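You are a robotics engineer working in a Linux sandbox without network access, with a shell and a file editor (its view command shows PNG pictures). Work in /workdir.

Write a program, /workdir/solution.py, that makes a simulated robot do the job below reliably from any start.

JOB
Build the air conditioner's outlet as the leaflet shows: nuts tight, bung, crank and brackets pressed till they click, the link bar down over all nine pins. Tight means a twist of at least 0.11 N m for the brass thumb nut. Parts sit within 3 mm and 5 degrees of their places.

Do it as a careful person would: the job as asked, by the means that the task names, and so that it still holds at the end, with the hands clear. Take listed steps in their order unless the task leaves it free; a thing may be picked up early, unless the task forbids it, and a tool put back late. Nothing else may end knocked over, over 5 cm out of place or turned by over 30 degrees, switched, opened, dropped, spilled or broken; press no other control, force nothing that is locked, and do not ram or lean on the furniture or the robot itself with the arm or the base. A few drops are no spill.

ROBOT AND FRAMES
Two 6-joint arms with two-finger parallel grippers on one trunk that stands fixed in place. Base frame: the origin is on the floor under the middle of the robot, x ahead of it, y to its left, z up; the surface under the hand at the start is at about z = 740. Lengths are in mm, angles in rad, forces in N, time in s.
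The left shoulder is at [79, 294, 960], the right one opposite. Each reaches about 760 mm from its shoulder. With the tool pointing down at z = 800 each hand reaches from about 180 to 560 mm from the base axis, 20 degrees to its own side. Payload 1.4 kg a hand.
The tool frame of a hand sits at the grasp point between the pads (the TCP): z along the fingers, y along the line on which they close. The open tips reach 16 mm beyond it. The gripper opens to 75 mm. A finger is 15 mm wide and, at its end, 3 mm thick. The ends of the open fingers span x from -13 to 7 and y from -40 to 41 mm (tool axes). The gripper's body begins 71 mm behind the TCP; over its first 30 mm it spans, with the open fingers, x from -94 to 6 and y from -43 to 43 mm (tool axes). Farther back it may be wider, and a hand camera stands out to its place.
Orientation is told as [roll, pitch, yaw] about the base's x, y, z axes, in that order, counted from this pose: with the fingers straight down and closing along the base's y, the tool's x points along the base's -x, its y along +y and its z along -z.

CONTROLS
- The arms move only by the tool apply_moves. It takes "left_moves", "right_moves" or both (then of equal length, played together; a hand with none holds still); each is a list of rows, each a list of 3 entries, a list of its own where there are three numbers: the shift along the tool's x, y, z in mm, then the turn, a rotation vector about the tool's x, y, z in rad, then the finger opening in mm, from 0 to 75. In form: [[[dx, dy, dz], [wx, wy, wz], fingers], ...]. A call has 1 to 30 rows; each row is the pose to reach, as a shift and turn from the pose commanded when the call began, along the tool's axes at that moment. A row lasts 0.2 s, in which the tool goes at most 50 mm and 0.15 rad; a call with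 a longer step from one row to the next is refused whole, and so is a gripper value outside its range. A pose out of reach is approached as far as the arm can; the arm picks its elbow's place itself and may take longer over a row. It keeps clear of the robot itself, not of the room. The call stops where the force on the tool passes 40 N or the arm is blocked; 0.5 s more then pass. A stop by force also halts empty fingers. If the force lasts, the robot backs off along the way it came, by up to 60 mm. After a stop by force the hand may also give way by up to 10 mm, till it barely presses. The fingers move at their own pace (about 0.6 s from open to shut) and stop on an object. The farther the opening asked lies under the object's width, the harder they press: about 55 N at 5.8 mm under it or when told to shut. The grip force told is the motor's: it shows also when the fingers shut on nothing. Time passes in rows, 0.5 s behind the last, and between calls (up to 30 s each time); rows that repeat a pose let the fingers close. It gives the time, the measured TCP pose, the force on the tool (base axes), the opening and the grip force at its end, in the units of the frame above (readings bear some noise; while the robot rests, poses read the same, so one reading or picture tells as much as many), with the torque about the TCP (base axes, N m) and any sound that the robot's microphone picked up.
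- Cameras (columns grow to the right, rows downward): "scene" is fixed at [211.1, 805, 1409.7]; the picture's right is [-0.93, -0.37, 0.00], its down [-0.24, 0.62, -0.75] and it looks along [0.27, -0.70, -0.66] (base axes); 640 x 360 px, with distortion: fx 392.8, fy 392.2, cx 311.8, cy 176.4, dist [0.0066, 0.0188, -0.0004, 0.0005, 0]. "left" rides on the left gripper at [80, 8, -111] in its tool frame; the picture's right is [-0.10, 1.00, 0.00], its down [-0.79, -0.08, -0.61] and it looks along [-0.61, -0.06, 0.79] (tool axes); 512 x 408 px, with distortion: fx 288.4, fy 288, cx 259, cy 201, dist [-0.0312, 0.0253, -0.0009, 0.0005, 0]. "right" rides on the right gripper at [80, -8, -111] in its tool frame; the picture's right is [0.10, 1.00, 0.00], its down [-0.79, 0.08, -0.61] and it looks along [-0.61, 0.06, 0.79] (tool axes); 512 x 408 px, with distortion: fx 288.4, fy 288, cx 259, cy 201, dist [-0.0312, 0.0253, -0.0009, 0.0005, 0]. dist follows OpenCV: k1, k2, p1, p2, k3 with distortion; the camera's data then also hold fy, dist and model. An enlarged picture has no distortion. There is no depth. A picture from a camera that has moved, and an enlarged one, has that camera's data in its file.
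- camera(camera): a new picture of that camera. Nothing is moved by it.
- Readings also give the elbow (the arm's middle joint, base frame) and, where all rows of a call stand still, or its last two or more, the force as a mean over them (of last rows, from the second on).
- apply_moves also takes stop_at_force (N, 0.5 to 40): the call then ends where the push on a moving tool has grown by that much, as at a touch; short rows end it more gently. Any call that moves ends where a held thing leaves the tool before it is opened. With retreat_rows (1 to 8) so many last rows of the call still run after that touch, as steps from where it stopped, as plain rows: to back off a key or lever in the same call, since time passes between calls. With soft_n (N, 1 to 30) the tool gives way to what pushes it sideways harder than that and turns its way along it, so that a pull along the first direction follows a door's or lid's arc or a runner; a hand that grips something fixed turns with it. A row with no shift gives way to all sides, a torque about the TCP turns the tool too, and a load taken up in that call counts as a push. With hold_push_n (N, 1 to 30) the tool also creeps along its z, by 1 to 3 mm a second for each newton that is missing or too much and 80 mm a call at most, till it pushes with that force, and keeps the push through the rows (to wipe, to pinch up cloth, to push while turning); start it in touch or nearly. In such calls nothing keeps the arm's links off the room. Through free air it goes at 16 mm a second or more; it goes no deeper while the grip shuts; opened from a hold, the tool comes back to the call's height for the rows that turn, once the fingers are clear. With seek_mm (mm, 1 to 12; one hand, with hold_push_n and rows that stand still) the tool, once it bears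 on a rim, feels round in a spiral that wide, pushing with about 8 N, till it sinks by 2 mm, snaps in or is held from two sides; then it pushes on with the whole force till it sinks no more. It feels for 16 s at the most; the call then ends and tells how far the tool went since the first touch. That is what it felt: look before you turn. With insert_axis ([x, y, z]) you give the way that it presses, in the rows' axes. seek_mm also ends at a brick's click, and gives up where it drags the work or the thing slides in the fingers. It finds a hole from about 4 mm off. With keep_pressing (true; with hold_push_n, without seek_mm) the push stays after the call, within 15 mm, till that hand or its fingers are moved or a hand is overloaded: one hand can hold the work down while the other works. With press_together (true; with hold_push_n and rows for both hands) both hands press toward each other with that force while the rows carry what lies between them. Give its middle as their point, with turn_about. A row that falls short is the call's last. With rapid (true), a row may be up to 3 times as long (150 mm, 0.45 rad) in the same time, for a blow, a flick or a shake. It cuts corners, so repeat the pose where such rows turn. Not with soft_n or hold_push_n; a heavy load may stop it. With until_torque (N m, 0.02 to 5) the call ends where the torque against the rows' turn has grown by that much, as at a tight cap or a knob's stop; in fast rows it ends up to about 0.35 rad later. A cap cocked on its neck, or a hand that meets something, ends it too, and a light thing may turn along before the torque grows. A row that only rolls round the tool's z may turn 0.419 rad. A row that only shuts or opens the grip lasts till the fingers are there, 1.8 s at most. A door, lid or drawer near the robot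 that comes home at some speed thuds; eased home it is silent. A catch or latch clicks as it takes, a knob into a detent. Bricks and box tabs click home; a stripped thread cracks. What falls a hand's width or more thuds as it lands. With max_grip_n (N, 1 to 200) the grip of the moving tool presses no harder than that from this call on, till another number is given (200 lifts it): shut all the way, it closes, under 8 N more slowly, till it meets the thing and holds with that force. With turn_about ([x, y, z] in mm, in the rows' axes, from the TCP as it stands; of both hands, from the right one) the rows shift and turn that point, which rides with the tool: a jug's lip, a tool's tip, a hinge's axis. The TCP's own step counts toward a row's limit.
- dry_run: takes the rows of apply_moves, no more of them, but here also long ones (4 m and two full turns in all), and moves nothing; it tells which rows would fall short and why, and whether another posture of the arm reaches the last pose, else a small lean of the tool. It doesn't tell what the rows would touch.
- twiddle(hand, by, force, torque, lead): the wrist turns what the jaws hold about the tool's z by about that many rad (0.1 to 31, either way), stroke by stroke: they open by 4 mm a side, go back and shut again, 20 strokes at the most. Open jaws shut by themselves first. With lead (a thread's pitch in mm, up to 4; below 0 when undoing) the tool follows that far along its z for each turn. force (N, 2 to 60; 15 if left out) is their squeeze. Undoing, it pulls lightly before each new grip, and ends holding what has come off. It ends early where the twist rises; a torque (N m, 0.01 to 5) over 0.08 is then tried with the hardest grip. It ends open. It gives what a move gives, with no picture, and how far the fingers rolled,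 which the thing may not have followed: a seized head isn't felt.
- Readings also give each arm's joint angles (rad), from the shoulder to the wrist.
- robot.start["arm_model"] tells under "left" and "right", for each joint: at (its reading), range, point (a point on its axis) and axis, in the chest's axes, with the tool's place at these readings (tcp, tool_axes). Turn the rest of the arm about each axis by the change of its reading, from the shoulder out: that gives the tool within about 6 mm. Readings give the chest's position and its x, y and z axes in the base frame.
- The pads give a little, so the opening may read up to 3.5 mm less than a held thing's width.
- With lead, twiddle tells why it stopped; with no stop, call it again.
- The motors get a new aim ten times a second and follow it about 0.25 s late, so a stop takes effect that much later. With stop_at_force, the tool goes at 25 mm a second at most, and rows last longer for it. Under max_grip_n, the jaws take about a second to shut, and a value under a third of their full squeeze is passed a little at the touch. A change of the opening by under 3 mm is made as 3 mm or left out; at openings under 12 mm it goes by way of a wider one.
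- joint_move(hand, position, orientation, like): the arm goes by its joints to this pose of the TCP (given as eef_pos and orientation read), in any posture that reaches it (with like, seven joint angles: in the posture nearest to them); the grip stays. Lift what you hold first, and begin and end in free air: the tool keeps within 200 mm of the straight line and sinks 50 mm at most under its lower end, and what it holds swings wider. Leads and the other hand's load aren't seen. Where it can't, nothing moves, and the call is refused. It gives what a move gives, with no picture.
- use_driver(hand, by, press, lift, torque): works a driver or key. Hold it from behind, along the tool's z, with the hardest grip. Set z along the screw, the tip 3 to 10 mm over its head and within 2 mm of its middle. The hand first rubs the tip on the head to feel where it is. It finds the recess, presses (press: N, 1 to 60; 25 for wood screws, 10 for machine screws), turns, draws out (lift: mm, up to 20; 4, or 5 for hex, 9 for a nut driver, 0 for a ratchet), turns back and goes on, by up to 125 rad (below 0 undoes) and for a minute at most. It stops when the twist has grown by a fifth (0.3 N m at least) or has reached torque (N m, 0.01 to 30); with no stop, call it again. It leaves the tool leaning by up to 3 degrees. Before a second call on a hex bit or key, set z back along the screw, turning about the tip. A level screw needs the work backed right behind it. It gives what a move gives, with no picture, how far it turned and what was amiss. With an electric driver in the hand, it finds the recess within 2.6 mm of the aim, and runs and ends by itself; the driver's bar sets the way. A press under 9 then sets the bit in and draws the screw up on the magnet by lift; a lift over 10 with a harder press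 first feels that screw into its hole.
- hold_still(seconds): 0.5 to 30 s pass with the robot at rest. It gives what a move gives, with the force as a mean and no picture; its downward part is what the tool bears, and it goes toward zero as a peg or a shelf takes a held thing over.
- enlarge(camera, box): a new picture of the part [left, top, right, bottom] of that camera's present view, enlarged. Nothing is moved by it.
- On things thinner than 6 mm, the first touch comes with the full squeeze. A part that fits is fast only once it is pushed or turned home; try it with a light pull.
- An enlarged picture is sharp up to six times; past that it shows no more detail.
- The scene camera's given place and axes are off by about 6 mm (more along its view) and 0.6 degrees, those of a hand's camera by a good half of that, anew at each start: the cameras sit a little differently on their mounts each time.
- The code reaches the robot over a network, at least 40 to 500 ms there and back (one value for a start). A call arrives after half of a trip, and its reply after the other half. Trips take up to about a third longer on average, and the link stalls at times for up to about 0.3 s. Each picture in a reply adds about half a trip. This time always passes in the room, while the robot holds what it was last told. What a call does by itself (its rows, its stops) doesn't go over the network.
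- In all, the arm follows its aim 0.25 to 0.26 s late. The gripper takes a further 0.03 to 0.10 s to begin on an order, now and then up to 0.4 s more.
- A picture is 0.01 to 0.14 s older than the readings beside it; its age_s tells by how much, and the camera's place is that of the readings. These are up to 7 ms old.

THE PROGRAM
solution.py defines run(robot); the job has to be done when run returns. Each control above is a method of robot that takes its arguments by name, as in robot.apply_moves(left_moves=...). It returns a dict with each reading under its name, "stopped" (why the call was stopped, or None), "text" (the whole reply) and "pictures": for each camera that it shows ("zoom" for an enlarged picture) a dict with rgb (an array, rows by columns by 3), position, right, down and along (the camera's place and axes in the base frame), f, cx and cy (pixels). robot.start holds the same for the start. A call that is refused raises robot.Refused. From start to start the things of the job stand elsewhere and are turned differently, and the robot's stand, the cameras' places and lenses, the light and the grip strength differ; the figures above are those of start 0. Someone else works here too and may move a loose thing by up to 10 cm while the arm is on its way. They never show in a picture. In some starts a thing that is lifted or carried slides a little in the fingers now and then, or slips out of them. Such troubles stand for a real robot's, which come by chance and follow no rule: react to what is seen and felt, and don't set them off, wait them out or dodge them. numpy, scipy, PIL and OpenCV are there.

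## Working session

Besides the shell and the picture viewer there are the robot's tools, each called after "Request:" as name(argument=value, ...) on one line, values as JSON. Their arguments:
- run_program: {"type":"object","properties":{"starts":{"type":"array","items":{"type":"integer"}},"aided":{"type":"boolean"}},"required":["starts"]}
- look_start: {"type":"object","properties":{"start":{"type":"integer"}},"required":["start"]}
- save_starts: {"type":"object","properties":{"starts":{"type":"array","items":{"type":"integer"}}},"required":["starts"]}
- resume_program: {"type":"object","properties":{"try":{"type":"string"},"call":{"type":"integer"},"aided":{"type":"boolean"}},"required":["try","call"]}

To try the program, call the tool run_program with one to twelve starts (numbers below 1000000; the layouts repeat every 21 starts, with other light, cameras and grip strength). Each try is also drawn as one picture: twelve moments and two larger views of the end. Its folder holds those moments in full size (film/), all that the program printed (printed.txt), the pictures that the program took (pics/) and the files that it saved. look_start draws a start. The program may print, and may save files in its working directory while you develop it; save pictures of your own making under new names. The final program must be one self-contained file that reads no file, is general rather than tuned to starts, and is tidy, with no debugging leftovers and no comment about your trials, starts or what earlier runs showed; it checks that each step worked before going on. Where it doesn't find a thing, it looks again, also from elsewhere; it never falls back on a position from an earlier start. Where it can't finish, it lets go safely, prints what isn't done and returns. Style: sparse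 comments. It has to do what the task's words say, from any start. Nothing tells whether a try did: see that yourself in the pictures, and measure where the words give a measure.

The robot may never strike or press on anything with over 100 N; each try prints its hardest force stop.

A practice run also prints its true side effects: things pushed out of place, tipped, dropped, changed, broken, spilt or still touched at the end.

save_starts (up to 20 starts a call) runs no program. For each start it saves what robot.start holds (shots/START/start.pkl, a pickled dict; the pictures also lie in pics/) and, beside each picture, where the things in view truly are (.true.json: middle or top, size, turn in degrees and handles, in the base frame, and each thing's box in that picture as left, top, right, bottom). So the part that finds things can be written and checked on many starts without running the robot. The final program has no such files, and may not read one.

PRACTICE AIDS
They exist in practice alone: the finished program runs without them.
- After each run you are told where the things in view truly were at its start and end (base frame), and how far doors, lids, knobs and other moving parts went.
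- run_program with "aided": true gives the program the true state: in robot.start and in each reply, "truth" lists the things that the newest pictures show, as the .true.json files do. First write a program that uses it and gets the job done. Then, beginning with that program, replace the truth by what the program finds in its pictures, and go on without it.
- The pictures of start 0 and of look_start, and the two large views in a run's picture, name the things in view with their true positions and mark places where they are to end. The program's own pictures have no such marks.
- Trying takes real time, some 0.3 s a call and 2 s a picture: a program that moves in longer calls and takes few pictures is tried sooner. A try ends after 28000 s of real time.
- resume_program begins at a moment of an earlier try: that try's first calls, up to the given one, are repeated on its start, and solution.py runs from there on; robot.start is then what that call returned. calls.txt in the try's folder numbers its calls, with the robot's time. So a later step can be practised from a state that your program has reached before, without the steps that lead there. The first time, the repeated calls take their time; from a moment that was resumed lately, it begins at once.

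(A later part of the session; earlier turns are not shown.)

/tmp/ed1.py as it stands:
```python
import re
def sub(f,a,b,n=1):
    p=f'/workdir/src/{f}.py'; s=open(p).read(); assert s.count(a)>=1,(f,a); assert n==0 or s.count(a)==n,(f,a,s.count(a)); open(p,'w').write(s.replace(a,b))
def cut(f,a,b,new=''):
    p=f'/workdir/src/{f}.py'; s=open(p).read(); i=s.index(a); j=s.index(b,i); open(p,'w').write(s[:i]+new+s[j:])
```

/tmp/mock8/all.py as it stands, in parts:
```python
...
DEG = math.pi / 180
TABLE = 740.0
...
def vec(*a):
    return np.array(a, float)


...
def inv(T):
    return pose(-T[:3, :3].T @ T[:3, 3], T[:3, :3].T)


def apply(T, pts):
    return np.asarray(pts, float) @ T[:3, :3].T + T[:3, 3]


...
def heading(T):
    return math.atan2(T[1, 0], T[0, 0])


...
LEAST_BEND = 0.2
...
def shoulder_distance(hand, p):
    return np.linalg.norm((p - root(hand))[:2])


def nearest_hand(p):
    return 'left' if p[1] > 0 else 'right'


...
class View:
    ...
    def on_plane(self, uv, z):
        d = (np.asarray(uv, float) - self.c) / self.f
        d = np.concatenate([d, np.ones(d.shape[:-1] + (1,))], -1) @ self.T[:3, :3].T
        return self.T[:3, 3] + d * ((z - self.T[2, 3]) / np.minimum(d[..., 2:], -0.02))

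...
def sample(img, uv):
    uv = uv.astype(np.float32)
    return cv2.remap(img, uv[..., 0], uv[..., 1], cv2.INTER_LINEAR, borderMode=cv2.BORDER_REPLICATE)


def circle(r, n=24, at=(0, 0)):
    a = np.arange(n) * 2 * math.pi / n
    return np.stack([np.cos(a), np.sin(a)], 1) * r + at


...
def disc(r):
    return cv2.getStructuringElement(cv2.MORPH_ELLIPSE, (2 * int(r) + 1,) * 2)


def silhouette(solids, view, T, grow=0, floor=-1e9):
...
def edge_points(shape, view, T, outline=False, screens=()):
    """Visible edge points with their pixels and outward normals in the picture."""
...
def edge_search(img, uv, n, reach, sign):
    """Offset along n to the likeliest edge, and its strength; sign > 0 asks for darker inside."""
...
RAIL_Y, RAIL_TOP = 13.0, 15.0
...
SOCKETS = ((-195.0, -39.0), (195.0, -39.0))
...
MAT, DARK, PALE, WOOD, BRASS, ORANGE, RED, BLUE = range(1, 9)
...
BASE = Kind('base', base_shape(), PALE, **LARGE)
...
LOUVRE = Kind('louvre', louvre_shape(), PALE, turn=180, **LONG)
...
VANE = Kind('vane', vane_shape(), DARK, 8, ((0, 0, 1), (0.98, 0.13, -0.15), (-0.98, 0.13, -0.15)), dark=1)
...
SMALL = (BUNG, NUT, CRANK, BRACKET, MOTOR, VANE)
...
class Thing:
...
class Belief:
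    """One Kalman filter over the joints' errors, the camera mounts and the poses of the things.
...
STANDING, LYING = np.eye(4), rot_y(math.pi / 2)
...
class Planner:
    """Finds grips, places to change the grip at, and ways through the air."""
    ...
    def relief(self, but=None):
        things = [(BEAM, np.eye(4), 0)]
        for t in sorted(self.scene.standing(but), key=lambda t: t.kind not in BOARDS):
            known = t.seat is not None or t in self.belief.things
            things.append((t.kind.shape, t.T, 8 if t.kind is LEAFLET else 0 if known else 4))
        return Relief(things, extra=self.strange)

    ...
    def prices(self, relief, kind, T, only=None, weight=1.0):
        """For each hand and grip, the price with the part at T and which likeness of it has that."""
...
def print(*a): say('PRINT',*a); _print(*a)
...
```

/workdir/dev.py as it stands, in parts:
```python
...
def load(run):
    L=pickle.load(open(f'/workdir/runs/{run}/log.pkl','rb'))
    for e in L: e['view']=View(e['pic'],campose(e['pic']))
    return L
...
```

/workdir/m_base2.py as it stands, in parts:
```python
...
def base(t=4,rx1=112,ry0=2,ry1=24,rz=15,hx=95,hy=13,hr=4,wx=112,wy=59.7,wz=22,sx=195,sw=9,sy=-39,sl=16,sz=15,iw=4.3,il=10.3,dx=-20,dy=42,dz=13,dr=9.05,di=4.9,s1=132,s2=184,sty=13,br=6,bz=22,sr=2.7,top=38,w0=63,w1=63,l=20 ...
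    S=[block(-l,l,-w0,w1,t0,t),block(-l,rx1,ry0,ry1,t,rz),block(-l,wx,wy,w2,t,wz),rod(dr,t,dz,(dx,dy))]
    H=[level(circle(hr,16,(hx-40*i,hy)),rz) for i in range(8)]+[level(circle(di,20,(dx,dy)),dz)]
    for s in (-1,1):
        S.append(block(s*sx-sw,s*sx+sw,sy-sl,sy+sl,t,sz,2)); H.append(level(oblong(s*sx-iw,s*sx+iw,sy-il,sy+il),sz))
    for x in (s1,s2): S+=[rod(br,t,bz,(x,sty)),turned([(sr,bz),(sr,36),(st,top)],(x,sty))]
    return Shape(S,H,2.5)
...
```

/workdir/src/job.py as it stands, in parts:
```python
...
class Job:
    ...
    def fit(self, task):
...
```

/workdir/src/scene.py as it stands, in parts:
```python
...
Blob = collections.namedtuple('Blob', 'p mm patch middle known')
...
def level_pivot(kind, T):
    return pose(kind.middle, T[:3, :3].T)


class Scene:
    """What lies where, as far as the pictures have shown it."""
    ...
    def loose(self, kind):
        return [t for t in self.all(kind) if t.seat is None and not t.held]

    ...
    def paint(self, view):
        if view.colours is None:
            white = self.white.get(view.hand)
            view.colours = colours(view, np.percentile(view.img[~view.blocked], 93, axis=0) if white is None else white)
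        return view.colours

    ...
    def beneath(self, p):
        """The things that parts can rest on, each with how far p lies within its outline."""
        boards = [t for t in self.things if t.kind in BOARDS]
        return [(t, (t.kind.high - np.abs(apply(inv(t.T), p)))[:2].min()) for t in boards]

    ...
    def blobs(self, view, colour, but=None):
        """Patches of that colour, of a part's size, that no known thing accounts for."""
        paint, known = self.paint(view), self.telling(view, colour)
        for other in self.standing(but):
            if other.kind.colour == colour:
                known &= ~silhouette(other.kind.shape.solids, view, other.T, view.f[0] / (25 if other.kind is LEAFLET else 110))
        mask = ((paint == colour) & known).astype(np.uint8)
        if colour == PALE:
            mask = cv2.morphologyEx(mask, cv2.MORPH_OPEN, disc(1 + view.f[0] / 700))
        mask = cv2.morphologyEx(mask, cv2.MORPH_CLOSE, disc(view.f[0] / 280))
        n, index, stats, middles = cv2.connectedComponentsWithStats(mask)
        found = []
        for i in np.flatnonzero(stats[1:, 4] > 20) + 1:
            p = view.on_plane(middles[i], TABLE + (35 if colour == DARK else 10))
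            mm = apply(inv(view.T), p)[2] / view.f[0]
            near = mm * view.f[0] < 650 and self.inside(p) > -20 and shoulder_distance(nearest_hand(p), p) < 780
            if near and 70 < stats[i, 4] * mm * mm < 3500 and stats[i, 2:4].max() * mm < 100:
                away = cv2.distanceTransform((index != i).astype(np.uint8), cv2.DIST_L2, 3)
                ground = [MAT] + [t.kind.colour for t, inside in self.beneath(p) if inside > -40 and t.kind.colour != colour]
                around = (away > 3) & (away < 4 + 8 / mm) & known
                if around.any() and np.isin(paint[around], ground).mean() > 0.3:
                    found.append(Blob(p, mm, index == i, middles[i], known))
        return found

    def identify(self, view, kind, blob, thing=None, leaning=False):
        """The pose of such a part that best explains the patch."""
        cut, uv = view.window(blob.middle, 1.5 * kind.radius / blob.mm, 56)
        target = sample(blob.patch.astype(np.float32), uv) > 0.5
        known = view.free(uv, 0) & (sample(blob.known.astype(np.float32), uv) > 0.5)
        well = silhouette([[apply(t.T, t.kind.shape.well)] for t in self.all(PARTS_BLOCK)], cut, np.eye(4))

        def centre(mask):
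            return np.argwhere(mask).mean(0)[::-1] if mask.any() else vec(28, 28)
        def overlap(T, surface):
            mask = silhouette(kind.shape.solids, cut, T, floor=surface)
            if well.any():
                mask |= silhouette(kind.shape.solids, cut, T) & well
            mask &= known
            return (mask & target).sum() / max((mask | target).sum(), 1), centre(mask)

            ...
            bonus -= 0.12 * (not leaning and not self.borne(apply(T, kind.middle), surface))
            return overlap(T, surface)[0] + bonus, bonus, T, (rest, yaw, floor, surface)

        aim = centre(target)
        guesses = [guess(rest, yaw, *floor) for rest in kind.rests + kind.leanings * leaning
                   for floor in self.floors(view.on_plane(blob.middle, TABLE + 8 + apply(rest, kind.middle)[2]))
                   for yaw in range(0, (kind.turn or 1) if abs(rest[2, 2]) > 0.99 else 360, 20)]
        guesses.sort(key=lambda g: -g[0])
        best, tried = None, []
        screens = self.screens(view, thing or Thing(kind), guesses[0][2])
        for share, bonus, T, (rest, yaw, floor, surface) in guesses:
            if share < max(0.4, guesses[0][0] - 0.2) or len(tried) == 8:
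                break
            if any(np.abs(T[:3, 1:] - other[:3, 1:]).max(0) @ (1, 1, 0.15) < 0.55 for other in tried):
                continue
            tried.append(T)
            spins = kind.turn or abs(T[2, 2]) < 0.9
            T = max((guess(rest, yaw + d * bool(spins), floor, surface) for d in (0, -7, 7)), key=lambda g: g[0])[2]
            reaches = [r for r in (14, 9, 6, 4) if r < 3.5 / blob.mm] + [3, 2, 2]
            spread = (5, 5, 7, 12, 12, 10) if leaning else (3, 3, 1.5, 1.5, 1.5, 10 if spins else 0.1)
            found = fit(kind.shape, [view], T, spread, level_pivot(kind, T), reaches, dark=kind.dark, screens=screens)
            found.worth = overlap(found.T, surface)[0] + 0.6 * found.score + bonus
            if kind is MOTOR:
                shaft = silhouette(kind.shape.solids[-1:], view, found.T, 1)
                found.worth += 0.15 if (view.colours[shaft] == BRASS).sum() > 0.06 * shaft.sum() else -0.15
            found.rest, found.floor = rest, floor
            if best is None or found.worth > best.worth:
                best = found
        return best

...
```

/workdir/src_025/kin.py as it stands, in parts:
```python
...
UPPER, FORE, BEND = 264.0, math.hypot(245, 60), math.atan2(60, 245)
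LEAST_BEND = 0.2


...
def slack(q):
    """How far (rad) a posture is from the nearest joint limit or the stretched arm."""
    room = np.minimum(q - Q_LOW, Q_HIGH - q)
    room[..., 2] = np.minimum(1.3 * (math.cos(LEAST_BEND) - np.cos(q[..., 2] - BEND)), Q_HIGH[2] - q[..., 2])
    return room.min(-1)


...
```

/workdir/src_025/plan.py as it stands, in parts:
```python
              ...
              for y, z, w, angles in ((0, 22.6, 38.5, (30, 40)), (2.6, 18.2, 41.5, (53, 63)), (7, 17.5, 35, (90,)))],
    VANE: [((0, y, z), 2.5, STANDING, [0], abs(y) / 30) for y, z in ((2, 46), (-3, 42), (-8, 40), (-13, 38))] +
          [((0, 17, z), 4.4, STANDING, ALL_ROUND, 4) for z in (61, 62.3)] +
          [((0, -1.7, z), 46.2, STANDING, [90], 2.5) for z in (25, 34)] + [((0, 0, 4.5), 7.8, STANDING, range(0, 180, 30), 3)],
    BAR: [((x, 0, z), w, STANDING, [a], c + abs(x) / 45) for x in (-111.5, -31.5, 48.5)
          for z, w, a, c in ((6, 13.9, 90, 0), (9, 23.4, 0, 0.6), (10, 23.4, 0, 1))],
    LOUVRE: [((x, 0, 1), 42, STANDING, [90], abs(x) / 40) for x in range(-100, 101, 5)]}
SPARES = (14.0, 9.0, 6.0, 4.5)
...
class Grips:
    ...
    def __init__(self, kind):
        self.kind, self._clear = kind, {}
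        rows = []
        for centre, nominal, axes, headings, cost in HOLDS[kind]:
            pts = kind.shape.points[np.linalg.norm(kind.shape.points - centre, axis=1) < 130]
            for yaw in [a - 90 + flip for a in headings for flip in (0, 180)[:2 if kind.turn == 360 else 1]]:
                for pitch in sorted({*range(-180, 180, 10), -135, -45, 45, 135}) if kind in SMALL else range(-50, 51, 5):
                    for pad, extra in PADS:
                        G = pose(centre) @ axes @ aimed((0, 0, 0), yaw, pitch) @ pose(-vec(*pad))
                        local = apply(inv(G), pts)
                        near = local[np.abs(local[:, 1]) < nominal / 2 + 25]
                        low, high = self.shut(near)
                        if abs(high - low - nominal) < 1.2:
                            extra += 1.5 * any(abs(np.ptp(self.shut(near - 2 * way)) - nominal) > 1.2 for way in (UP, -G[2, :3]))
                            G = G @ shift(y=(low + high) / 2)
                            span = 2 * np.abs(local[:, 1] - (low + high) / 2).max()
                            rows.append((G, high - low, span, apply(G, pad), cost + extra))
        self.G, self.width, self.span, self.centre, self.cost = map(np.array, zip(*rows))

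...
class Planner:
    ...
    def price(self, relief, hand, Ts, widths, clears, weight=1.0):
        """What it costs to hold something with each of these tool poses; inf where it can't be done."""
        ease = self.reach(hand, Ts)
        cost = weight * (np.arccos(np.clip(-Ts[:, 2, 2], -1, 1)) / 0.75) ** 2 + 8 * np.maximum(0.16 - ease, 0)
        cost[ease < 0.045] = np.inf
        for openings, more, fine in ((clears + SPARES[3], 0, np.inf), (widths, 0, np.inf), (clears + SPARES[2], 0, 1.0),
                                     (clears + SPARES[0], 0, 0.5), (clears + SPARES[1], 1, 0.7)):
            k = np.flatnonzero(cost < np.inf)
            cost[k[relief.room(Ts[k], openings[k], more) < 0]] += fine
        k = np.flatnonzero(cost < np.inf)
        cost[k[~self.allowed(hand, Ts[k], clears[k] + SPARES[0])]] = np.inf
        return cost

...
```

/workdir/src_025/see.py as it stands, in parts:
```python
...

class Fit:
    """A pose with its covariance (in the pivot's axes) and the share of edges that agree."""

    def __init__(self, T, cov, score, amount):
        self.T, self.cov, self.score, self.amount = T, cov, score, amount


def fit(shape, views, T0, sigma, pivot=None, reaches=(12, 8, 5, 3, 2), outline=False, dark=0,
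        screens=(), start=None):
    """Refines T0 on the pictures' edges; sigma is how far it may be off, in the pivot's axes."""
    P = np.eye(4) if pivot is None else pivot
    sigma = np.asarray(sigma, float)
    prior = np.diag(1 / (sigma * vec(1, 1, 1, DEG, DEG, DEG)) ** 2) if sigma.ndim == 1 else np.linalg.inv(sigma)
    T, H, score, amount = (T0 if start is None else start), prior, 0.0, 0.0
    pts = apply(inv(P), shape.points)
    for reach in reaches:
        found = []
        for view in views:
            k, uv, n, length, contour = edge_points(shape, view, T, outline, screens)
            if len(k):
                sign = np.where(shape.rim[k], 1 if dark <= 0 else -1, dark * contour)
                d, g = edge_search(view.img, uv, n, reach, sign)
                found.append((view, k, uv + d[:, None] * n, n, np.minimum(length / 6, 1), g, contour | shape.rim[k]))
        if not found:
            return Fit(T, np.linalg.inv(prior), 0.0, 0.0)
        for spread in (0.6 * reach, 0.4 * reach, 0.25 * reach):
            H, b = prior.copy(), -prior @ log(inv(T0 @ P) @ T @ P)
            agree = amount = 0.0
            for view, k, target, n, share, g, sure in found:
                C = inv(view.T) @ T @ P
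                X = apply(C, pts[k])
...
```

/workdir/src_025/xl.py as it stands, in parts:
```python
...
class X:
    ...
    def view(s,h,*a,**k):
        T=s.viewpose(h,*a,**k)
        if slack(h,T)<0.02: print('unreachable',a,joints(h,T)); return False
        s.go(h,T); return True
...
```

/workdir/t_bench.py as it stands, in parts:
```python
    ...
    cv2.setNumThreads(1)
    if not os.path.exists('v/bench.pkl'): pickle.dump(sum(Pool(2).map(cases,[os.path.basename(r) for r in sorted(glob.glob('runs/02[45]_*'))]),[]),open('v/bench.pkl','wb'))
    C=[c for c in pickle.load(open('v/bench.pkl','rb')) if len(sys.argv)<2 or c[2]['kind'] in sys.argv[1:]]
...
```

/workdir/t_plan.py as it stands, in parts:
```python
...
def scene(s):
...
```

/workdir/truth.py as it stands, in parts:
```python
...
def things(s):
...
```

```bash
cd /workdir; python - <<'E'
exec(open('/tmp/ed1.py').read())
sub('see','''class Fit:
''','''def outline_search(away, body, uv, n):
    """The same for the outline of a patch; away tells how far each pixel lies outside it, and body is the shape's own."""
    here, *around = sample(away, uv + vec([0, 0], [2, 0], [0, 2], [-2, 0], [0, -2])[:, None])
    slope = np.subtract(around[:2], around[2:]).T
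    outer = (sample(body.astype(np.uint8), (uv + 2.5 * n)[None])[0] == 0) & np.isfinite(here + slope.sum(1))
    way = np.where((outer & (here > 1))[:, None], slope, n)
    return way / (np.linalg.norm(way, axis=1, keepdims=True) + 1e-6), np.where(outer, -here, 0), 10.0 * outer


class Fit:
''')
sub('see','''        screens=(), start=None):
    """Refines T0 on the pictures' edges; sigma is how far it may be off, in the pivot's axes."""''','''        screens=(), start=None, away=None, floor=-1e9):
    """Refines T0 on the pictures' edges, or on a patch's outline; sigma is how far it may be off, in the pivot's axes."""''')
sub('see','''                sign = np.where(shape.rim[k], 1 if dark <= 0 else -1, dark * contour)
                d, g = edge_search(view.img, uv, n, reach, sign)
''','''                if away is None:
                    d, g = edge_search(view.img, uv, n, reach, np.where(shape.rim[k], 1 if dark <= 0 else -1, dark * contour))
                else:
                    n, d, g = outline_search(away, silhouette(shape.solids, view, T), uv, n)
                    g *= apply(T, shape.points[k])[:, 2] > floor
''')
sub('scene','''            reaches = [r for r in (14, 9, 6, 4) if r < 3.5 / blob.mm] + [3, 2, 2]
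            spread = (5, 5, 7, 12, 12, 10) if leaning else (3, 3, 1.5, 1.5, 1.5, 10 if spins else 0.1)
            found = fit(kind.shape, [view], T, spread, level_pivot(kind, T), reaches, dark=kind.dark, screens=screens)
''','''            spread = (6, 6, 7, 15, 15, 12) if leaning else (4, 4, 1.5, 1.5, 1.5, 12 if spins else 0.1)
            how = kind.shape, [view], T, spread, level_pivot(kind, T)
            near = fit(*how, np.maximum(kind.radius * vec(0.3, 0.2, 0.14, 0.1, 0.07) / blob.mm, 3), True,
                       screens=screens, away=away, floor=surface - 0.5).T
            near = max(T, near, key=lambda T: overlap(T, surface)[0])
            reaches = [r for r in (14, 9, 6, 4) if r < 2.5 / blob.mm] + [3, 2, 2]
            found = fit(*how, reaches, dark=kind.dark, screens=screens, start=near)
''')
sub('scene','''        best, tried = None, []
''','''        best, tried = None, []
        outside, inside = (cv2.distanceTransform(m.astype(np.uint8), cv2.DIST_L2, 3) for m in (~blob.patch, blob.patch | ~blob.known))
        away = np.where(blob.known, np.where(blob.patch, 0.5 - inside, outside - 0.5), np.nan).astype(np.float32)
''')
E
time python t_bench.py
```

```text
bung 46 t0.5 | right 44 none 2 wrong 0 (w>1.25: 0) w [1.46 1.52] | right 42 none 2 wrong 2 (w>1.25: 2) w [1.47 1.52]
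    4_21:61(0.00) 5_20:44(0.00)
nut 52 t0.5 | right 44 none 0 wrong 8 (w>1.25: 8) w [1.4  1.48] | right 42 none 0 wrong 10 (w>1.25: 9) w [1.4  1.48]
    4_29:93(1.46) 4_29:95(1.47) 4_29:97(1.48) 4_29:99(1.47) 4_33:123(1.48) 4_33:125(1.49) 4_33:127(1.48) 4_33:129(1.48)
crank 58 t0.8 | right 55 none 0 wrong 3 (w>1.25: 0) w [1.34 1.42] | right 57 none 0 wrong 1 (w>1.25: 1) w [1.34 1.43]
    5_11:167(1.16) 5_11:177(1.22) 5_14:168(1.15)
bracket 48 t0.6 | right 42 none 5 wrong 1 (w>1.25: 0) w [1.23 1.44] | right 34 none 5 wrong 9 (w>1.25: 2) w [1.32 1.45]
    4_21:396(0.00) 4_30:295(0.00) 4_34:351(0.00) 4_36:384(0.91) 5_10:324(0.00) 5_19:394(0.00)
motor 24 t0.4 | right 21 none 3 wrong 0 (w>1.25: 0) w [1.33 1.44] | right 21 none 3 wrong 0 (w>1.25: 0) w [1.33 1.44]
    4_33:49(0.00) 4_34:66(0.00) 5_3:66(0.00)
vane 90 t0.6 | right 79 none 5 wrong 6 (w>1.25: 1) w [1.05 1.33] | right 80 none 5 wrong 5 (w>1.25: 1) w [1.06 1.33]
    4_27:176(1.01) 4_27:244(0.00) 4_37:255(1.38) 4_37:257(1.20) 4_39:165(0.00) 5_10:225(1.05) 5_14:211(1.04) 5_14:249(0.60) 5_17:236(0.00) 5_4:222(0.00) 5_7:195(0.00)
real	1m39.617s
user	3m8.773s
sys	0m1.402s
```

```bash
cd /workdir; cat > t_show.py <<'E'
from t_bench import *
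C=pickle.load(open('v/bench.pkl','rb')); ims=[]
for a in sys.argv[1:]:
    r,n=a.split(':'); c=[c for c in C if c[0][2:].replace('start','')==r and c[2]['n']==int(n)][0]
    run,pic,f,W,T,boards=c; kind=KN[f['kind']]
    S=Scene(Belief(st)); S.white=W; v=view({f['n']-1:pic},f); v.T=f['cam']; v.load=None; S.belief.camera=lambda v:v.T
    S.things=[Thing(KN[k],t) for k,t in boards]+[Thing(KN[nm],v.T@t) for nm,t in f['screens'] if nm in KN and KN[nm] in SMALL]; S.base=S.things[0]
    im=v.raw[:,:,::-1].copy(); im[S.paint(v)==kind.colour,2]=140 if kind.colour==DARK else 0
    for p in edge_points(kind.shape,v,T)[1][::2]: cv2.circle(im,tuple(np.round(p).astype(int)),1,(255,255,0),-1)
    for b in S.blobs(v,kind.colour):
        r=S.identify(v,kind,b)
        if r:
            for p in edge_points(kind.shape,v,r.T)[1][::2]: cv2.circle(im,tuple(np.round(p).astype(int)),1,(0,255,0),-1)
    cv2.putText(im,a+' %.0f %.0f'%tuple(T[:2,3]),(4,20),0,.6,(0,255,255),1); ims.append(cv2.resize(im,(330,264),interpolation=cv2.INTER_AREA))
ims+=[ims[0]*0]*(-len(ims)%4); cv2.imwrite('v/a.jpg',np.vstack([np.hstack(ims[i:i+4]) for i in range(0,len(ims),4)]))
E
python t_show.py 4_27:176 4_27:244 4_37:255 4_39:165 5_10:225 5_14:211 5_14:249 5_17:236 5_4:222 5_7:195 4_33:49 5_3:66 4_21:396 5_10:324 4_21:61 5_20:44
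```

```text
(no output)
```

View /workdir/v/a.jpg

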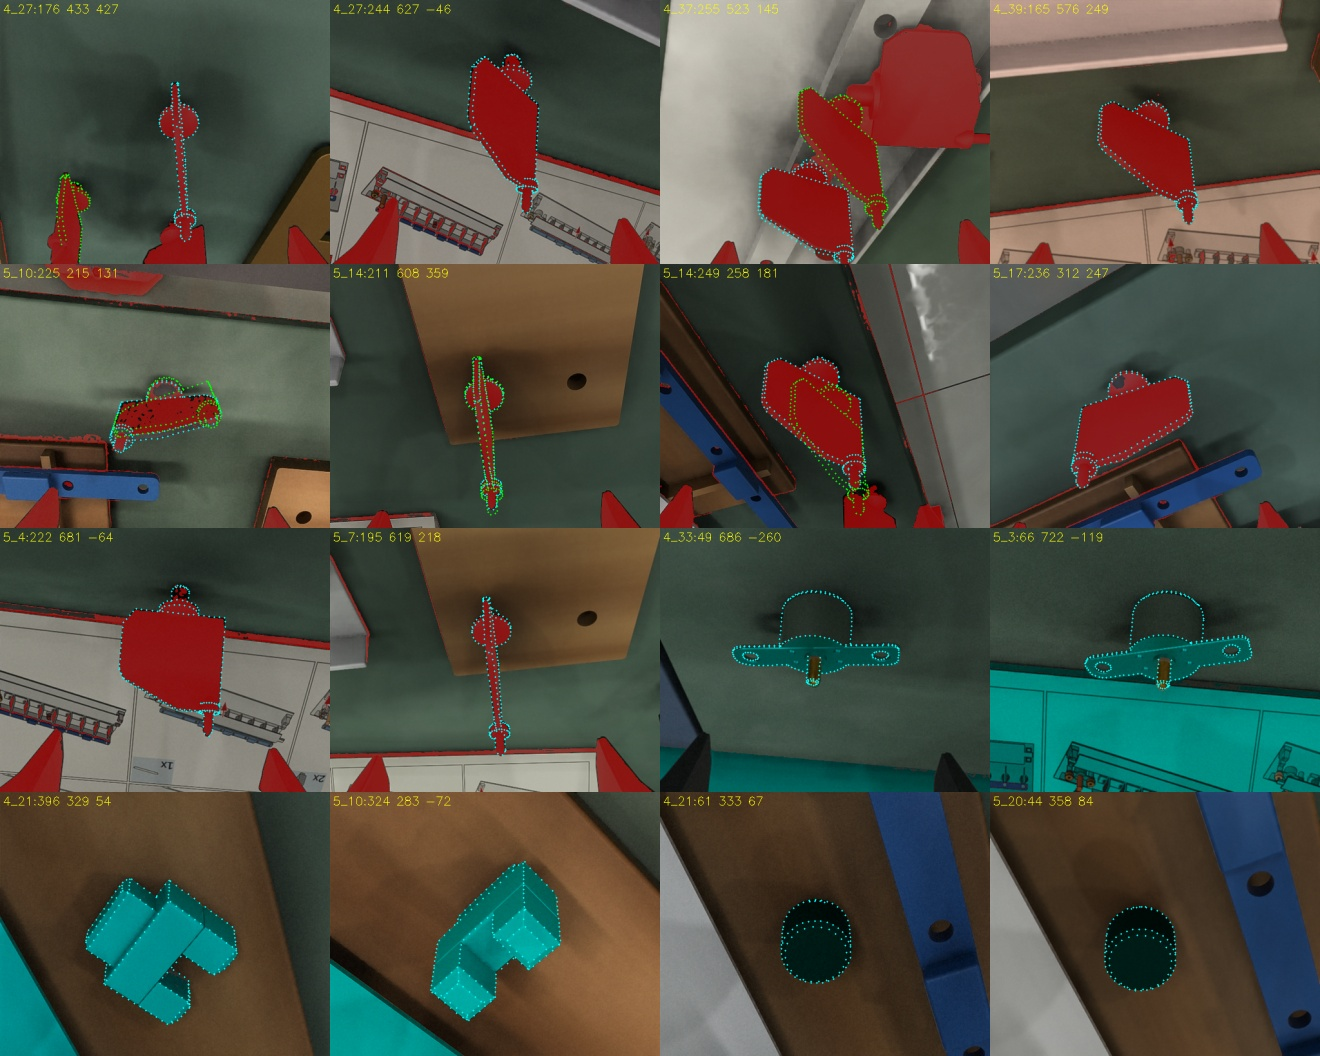

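```bash
cd /workdir; python - <<'E'
exec(open('/tmp/ed1.py').read())
cut('scene','''        mask = cv2.morphologyEx(mask, cv2.MORPH_CLOSE, disc(view.f[0] / 280))''','''    def identify(''','''        found, masks = [], [(cv2.morphologyEx(mask, cv2.MORPH_CLOSE, disc(view.f[0] / 280)), 1.2)]
        for mask, thin in masks:
            n, index, stats, middles = cv2.connectedComponentsWithStats(mask)
            for i in np.flatnonzero(stats[1:, 4] > 20) + 1:
                p = view.on_plane(middles[i], TABLE + (35 if colour == DARK else 10))
                mm = apply(inv(view.T), p)[2] / view.f[0]
                area, length = stats[i, 4] * mm * mm, stats[i, 2:4].max() * mm
                if not 0 < mm * view.f[0] < 650 or self.inside(p) < -20 or not 70 < area < 6000:
                    continue
                if length > 85 and thin < 3:
                    # A part's patch may hang together with the line of some edge.
                    masks.append((cv2.morphologyEx(np.uint8(index == i), cv2.MORPH_OPEN, disc(max(thin / mm, 1))), thin + 1))
                if area < 3500 and length < 100 and shoulder_distance(nearest_hand(p), p) < 800:
                    away = cv2.distanceTransform((index != i).astype(np.uint8), cv2.DIST_L2, 3)
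                    ground = [MAT] + [t.kind.colour for t, inside in self.beneath(p) if inside > -40 and t.kind.colour != colour]
                    around = (away > 3) & (away < 4 + 8 / mm) & known
                    if around.any() and np.isin(paint[around], ground).mean() > (0.15 if colour == DARK else 0.3):
                        found.append(Blob(p, mm, index == i, middles[i], known))
        return found

''')
E
time python t_bench.py vane; time python t_scene.py 2>&1 | cut -d' ' -f1,2 --complement | sed 's/off[^|]*|//' | cat -n | cut -c1-260
```

```text
vane 90 t0.6 | right 84 none 0 wrong 6 (w>1.25: 1) w [1.05 1.34] | right 85 none 0 wrong 5 (w>1.25: 1) w [1.06 1.34]
    4_27:176(1.01) 4_37:255(1.38) 4_37:257(1.20) 5_10:225(1.05) 5_14:211(1.04) 5_14:249(0.60)
     1	 
     2	 motor@[591.0, -148.0, 755.0] e[-0.  1.  0.] tilt 0 dy 180 w1.32
     3	 
     4	 nut@[507.0, -401.0, 749.0] e[-2.  0. -2.] tilt 0 dy 0 w1.26
     5	 vane@[338.0, 255.0, 778.0] e[ 2. -1. 10.] tilt 0 dy -0 w1.14
     6	 MISSING vane 1; vane@[201.0, 201.0, 774.0] e[50. 59. -0.] tilt 0 dy -79 w1.36; motor@[296.0, -328.0, 755.0] e[ 0. -0.  1.] tilt 0 dy -180 w1.38
     7	 motor@[627.0, -125.0, 755.0] e[0. 0. 1.] tilt 0 dy 180 w1.26
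     8	 
     9	 
    10	 
    11	 nut@[242.0, -399.0, 762.0] e[-14.  -6. -15.] tilt 0 dy 0 w1.58
    12	 
    13	 nut@[542.0, -150.0, 762.0] e[  9.   4. -15.] tilt 0 dy 0 w1.50
    14	 
    15	 motor@[554.0, -187.0, 759.0] e[1. 0. 0.] tilt 0 dy 180 w1.57
    16	 motor@[341.0, -299.0, 755.0] e[ 0. -2.  1.] tilt 1 dy 180 w1.38
    17	 
    18	 
    19	 
    20	 vane@[394.0, 342.0, 778.0] e[-3.  3. 10.] tilt 1 dy 3 w1.24; bung@[497.0, -248.0, 752.0] e[-2. -5. 12.] tilt 0 dy 0 w1.34
real	0m31.810s
user	0m58.750s
sys	0m0.505s

real	4m46.971s
user	9m14.173s
sys	0m2.948s
```

```bash
cd /workdir; cat t_plan.py; sed -n 140,153p src/parts.py; sed -n 165,186p src/parts.py; sed -n 1,28p src/parts.py | grep -v "^$" | cut -c1-170; grep -n -A12 "def base_shape" src/parts.py
```

```text
from off import *
def scene(s):
    B=Belief(startof(runof(s))); S=Scene(B); K={k.name:k for k in KINDS}
    for n,T in pickle.load(open(f'v/scene{s}.pkl','rb')):
        if n in K: t=Thing(K[n],T); S.things.append(t); B.put(t,T,(1,)*6)
        else: setattr(S,n,T)
    FIX={3:(NUT,(507,-401,740),100),7:(NUT,(435,-279,740),200),19:(BUNG,(497,-248,744),0),10:(NUT,(242,-399,755),None),12:(NUT,(542,-150,755),None),6:(NUT,(391,-251,740),None)}
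    if s in FIX:
        k,p,yaw=FIX[s]; t=min(S.all(k),key=lambda t:np.linalg.norm(t.T[:3,3]-p)); t.T=pose(p)@(k.rests[0] if yaw is None else rot_z(yaw*DEG)@k.rests[1])
    for t in S.things:
        if t.kind in SMALL and abs(t.T[2,2])>.98: t.T=shift(*t.T[:3,3])@rot_z(heading(t.T))@(np.eye(4) if t.T[2,2]>0 else rot_x(math.pi))
        if t.kind in SMALL:
            r=min(t.kind.rests,key=lambda r:np.linalg.norm(r[2,:3]-upright(t.kind,t.T)[2,:3])); t.T=upright(t.kind,t.T); d=t.T@inv(r); t.T=pose(d[:3,3])@rot_z(heading(d))@r
            low=apply(t.T,t.kind.shape.corners)[:,2].min(); fl=min((f for f,_ in S.floors(t.middle())),key=lambda f:abs(f-low)); t.T=raised(t.T,fl-low)
        if t.kind in(BAR,LOUVRE): t.T=shift(*t.T[:2,3],758)@rot_z(heading(t.T))
    S.base=S.all(BASE)[0]; return S
def tilt(T): return math.acos(min(1,-T[2,2]))/DEG
def one(s):
    S=scene(s); P=Planner(S); P.grips=GR.get; out=[]; t0=time.time()
    for kind,seats,entry in STEPS:
        for i,seat in enumerate(seats):
            goal=Site(seat,S.base,entry,0); L=S.loose(kind)
            if not L: out.append(kind.name+' NONE'); continue
            c=[P.leg(t,goal,detours=False) for t in L] if len(L)>1 else [None]
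            t=min(zip(L,c),key=lambda tc:(tc[1].cost if tc[1] else 99+gap(tc[0].T,P.world(goal))[0]))[0]; txt=kind.name[:3]+':'
            for n in range(7):
                leg=P.leg(t,goal,seats[i+1:])
                if leg is None:
                    far=P.shortfall(t,goal); w=S.base if far else t
                    plan=P.pull(w,[vec(-far-8,0,0)] if far else P.shifts(t))
                    if plan is None: txt+='FAIL(far%d@%s)'%(far,t.T[:3,3].round()); break
                    txt+='DRAG(%s,%s,t%.0f,%d,%d) '%(w.kind.name[:4],plan[0][0],tilt(plan[1]),*plan[2][:2]); w.T=pose(plan[2])@w.T
                    if far:
                        R=S.all(RACK)[0]; push=max(apply(R.T,RACK.shape.corners)[:,0].max()-apply(w.T,BASE.shape.corners)[:,0].min(),0); txt+='rack%.0f '%push
                        for o in [R]+S.loose(BAR)+S.loose(LOUVRE): o.T=shift(-push)@o.T
                    continue
                A=t.T@leg.G; t.T=P.world(leg.site)@leg.onto; txt+='%s%.0f/%.0f%s '%(leg.hand[0],tilt(A),tilt(t.T@leg.G),'p' if kind is VANE and leg.width>4 or kind is BAR and leg.width>20 else '')
                if leg.site is goal: break
            t.seat=seat; out.append(txt.strip().replace(' ',','))
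    return f'{s} {time.time()-t0:.0f}s '+' '.join(out).replace(' van:',' ')
t0=time.time(); GR={k:Grips(k) for k in HOLDS}
if __name__=='__main__':
    from multiprocessing import Pool
    cv2.setNumThreads(1)
    for r in Pool(2).imap(one,[int(a) for a in sys.argv[1:]] or range(20)): print(r,flush=True)
ANY_WAY = ((0, 0, 1), (1, 0, 0), (0, 0, -1))
BASE = Kind('base', base_shape(), PALE, **LARGE)
LEAFLET = Kind('leaflet', leaflet_shape(), PALE, blur=(3, 3, 3, 1, 1, 1), scale_blur=0.02)
RACK = Kind('rack', rack_shape(), WOOD, turn=180, **ROUGH)
VANE_BLOCK = Kind('vane block', vane_block_shape(), WOOD, turn=180, blur=(0.2, 0.2, 0.2, 0.1, 0.1, 0.1), scale_blur=0.003)
PARTS_BLOCK = Kind('parts block', parts_block_shape(), WOOD, **ROUGH)
BAR = Kind('link bar', bar_shape(), BLUE, **LONG)
LOUVRE = Kind('louvre', louvre_shape(), PALE, turn=180, **LONG)
BUNG = Kind('bung', bung_shape(), RED, ups=ANY_WAY, turn=0)
MOTOR = Kind('motor', motor_shape(), PALE)
NUT = Kind('nut', nut_shape(), BRASS, 2, ANY_WAY, turn=0)
CRANK = Kind('crank', crank_shape(), ORANGE,
             ups=[(0, 0, 1)] + [(math.sin(a * DEG), math.cos(a * DEG), 0) for a in (96, -96, 60, -60, 30, -30, 0)] +
             [(0, -0.89, 0.46), (0, 0.42, -0.89)])


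class Thing:
    def __init__(self, kind, T=None):
        self.kind, self.T, self.worth = kind, T, 0.0
        self.held = self.lodged = self.fast = False
        self.seat = None

    def middle(self):
        return apply(self.T, self.kind.middle)


# The leaflet's steps: the part, its places on the base, and how far it goes in from the first touch.
STEPS = ((BUNG, [shift(*DRAIN, 5.6)], 7.5),
         (MOTOR, [shift(MOTOR_X, RAIL_Y, 3.9)], 15.8),
         (NUT, [shift(x, RAIL_Y, 23.3) for x in STUD_X], 14.6),
         (CRANK, [shift(MOTOR_X, RAIL_Y, 25.6)], 9.3),
         (VANE, [shift(x, RAIL_Y, 5) for x in VANE_X[3::-1]], 10.0),
         (VANE, [shift(x, RAIL_Y, 5) for x in VANE_X[:3:-1]], 10.0),
         (BAR, [shift(-13.5, RAIL_Y + 17, 60.8)], 11.2),
         (BRACKET, [shift(x, y, 4.7) for x, y in SOCKETS], 10.3),
         (LOUVRE, [shift(0, SOCKETS[0][1], 26.9)], 12.8))
# ---------------------------------------------------------------- what the things look like
ACROSS = rot_z(math.pi / 2) @ rot_x(math.pi / 2)
RAIL_Y, RAIL_TOP = 13.0, 15.0
VANE_X = [-185.0 + 40 * i for i in range(8)]
STUD_X = (132.0, 184.0)
MOTOR_X = 158.0
DRAIN = (-20.0, 42.0)
SOCKETS = ((-195.0, -39.0), (195.0, -39.0))
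MOTOR_HOLE = (45.0, 0.0)
BAR_HOLES = [-171.5 + 40 * i for i in range(8)] + [171.5]
VANE_NESTS = [(x, y) for x in (-120, -40, 40, 120) for y in (-22, 22)]
def base_shape():
    solids = [block(-205, 205, -63, 63.3, 3.9, 4.2), block(-205, 111.9, 2, 24, 4.2, RAIL_TOP),
              block(-205, 111.7, 60.2, 63.35, 4.2, 22.4), rod(9.1, 4.2, 13.1, DRAIN)]
    holes = [level(circle(4.3, 16, (x, RAIL_Y)), RAIL_TOP) for x in VANE_X] + [level(circle(5.2, 20, DRAIN), 13.1)]
    for x, y in SOCKETS:
        solids.append(block(x - 9, x + 9, y - 15.9, y + 15.9, 4.2, 15, 2))
        holes.append(level(oblong(x - 4.3, x + 4.3, y - 10.3, y + 10.3), 15))
    for x in STUD_X:
        solids += [rod(5.9, 4.2, 22, (x, RAIL_Y)), turned([(2.55, 22), (2.55, 37), (2.0, 37.9)], (x, RAIL_Y))]
    return Shape(solids, holes, 2.5)
17:def base_shape():
18-    solids = [block(-205, 205, -63, 63.3, 3.9, 4.2), block(-205, 111.9, 2, 24, 4.2, RAIL_TOP),
19-              block(-205, 111.7, 60.2, 63.35, 4.2, 22.4), rod(9.1, 4.2, 13.1, DRAIN)]
20-    holes = [level(circle(4.3, 16, (x, RAIL_Y)), RAIL_TOP) for x in VANE_X] + [level(circle(5.2, 20, DRAIN), 13.1)]
21-    for x, y in SOCKETS:
22-        solids.append(block(x - 9, x + 9, y - 15.9, y + 15.9, 4.2, 15, 2))
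23-        holes.append(level(oblong(x - 4.3, x + 4.3, y - 10.3, y + 10.3), 15))
24-    for x in STUD_X:
25-        solids += [rod(5.9, 4.2, 22, (x, RAIL_Y)), turned([(2.55, 22), (2.55, 37), (2.0, 37.9)], (x, RAIL_Y))]
26-    return Shape(solids, holes, 2.5)
27-
28-
29-def vane_shape():
```

```bash
cd /workdir; python - <<'E'
exec(open('/tmp/ed1.py').read())
sub('kin',"LEAST_BEND = 0.2\n","# Stretched farther than this, the arm's friction reads as a large force.\nLEAST_BEND = 0.29\n")
sub('kin',"np.minimum(1.3 * (math.cos(LEAST_BEND)","np.minimum(1.8 * (math.cos(LEAST_BEND)")
sub('plan',"8 * np.maximum(0.16 - ease, 0)\n","8 * np.maximum(0.16 - ease, 0)\n        cost += 1.5 * weight * np.maximum(1 - self.stretch(hand, Ts) / 12, 0)\n") if 0 else None
sub('plan',"for y, z in ((2, 46), (-3, 42), (-8, 40), (-13, 38))] +","for y, z in ((2, 46), (-3, 42), (-8, 40), (-13, 38), (-18, 35), (11, 42), (15, 36))] +")
sub('plan',"ALL_ROUND, 4) for z in (61, 62.3)]","ALL_ROUND, 7) for z in (60, 62.3)]")
sub('plan',"[90], 2.5) for z in (25, 34)]","[90], 1.5) for z in (25, 35)]")
sub('plan',"sorted({*range(-180, 180, 10), -135, -45, 45, 135})","sorted({*range(-180, 180, 10), -135, -45, 45, 55, 65, 135})")
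sub('plan',"""    LOUVRE: [((x, 0, 1), 42, STANDING, [90], abs(x) / 40) for x in range(-100, 101, 5)]}""",
"""    LOUVRE: [((x, 0, 1), 42, STANDING, [90], abs(x) / 40) for x in range(-100, 101, 5)],
    BASE: [((x, RAIL_Y, 11), 22, STANDING, [90], abs(x) / 100) for x in range(-165, 100, 40)] +
          [((x, 61.8, 15), 3.2, STANDING, [90], 0.5 + abs(x) / 100) for x in range(-165, 100, 40)] +
          [((x, y, 11), 18, STANDING, [0], 2.5) for x, y in SOCKETS]}""")
E
cat > t_far.py <<'E'
from t_plan import *
def one(s):
    S=scene(s); P=Planner(S); P.grips=GR.get; out=[]; g=GR[VANE]
    for t in S.loose(VANE):
        p=t.T[:3,3]; d=shoulder_distance(nearest_hand(p),p); c=P.prices(P.relief(t),VANE,t.T)[0].min(0)
        b=[c[np.abs(g.width-w)<1.5-.7*(w<5)].min() for w in (2.5,46.2,4.4)]
        if b[0]>2.5: out.append('(%d,%d d%d y%d: %s)'%(*p[:2],d,heading(t.T)/DEG,' '.join('%.1f'%x for x in b)))
    c=P.prices(P.relief(S.base),BASE,S.base.T)[0]+GR[BASE].cost; h,i=np.unravel_index(c.argmin(),c.shape)
    return f'{s} base{S.base.T[:2,3].round()} {c.min():.1f} w{GR[BASE].width[i]:.0f} '+' '.join(out)
from multiprocessing import Pool
print(len(GR[VANE].G),len(GR[BASE].G))
for r in Pool(2).imap(one,range(20)): print(r,flush=True)
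E
python t_far.py
```

```text
2134 1449
0 base[517.  44.] 0.8 w22 (678,446 d635 y61: inf 2.3 0.9) (727,200 d675 y141: inf 2.3 1.4)
1 base[474. 103.] 0.7 w22 
2 base[692.   9.] 3.8 w18 (736,374 d680 y-31: inf inf 2.3)
3 base[574. -40.] 1.3 w22 (754,256 d696 y-9: inf 2.3 1.8) (704,58 d688 y5: inf 2.4 1.6) (704,127 d666 y137: inf 1.8 1.3)
4 base[548. -64.] 0.8 w22 (681,-65 d664 y0: inf 1.4 1.4)
5 base[499.  61.] 0.7 w22 
6 base[502. -24.] 0.8 w22 
7 base[569. -46.] 2.1 w22 (668,44 d660 y179: inf 1.4 1.4)
8 base[470.  29.] 0.8 w22 (601,453 d563 y-147: inf 0.5 0.5)
9 base[509. 114.] 0.7 w22 (695,412 d645 y-8: inf inf 1.1)
10 base[466. -39.] 0.7 w22 (215,130 d230 y-169: inf 0.0 0.0)
11 base[471.  51.] 0.7 w22 
12 base[540. 124.] 0.7 w22 (694,424 d646 y155: inf 2.1 0.9)
13 base[506. -23.] 0.8 w22 (634,68 d619 y-9: inf 0.9 0.9)
14 base[527.  98.] 0.7 w22 (532,545 d532 y22: inf 0.2 0.2)
15 base[577.  97.] 2.8 w18 (679,408 d629 y2: inf 0.9 0.9) (674,249 d617 y14: inf 0.9 0.9)
16 base[516.  68.] 0.8 w22 (667,464 d629 y44: inf inf 0.9) (663,400 d611 y-11: inf 0.9 0.9)
17 base[572. 112.] 1.5 w22 (733,430 d686 y-125: inf inf 1.6)
18 base[476. 100.] 0.7 w22 (666,515 d644 y65: inf 2.4 0.9)
19 base[522.  33.] 0.9 w22 
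```

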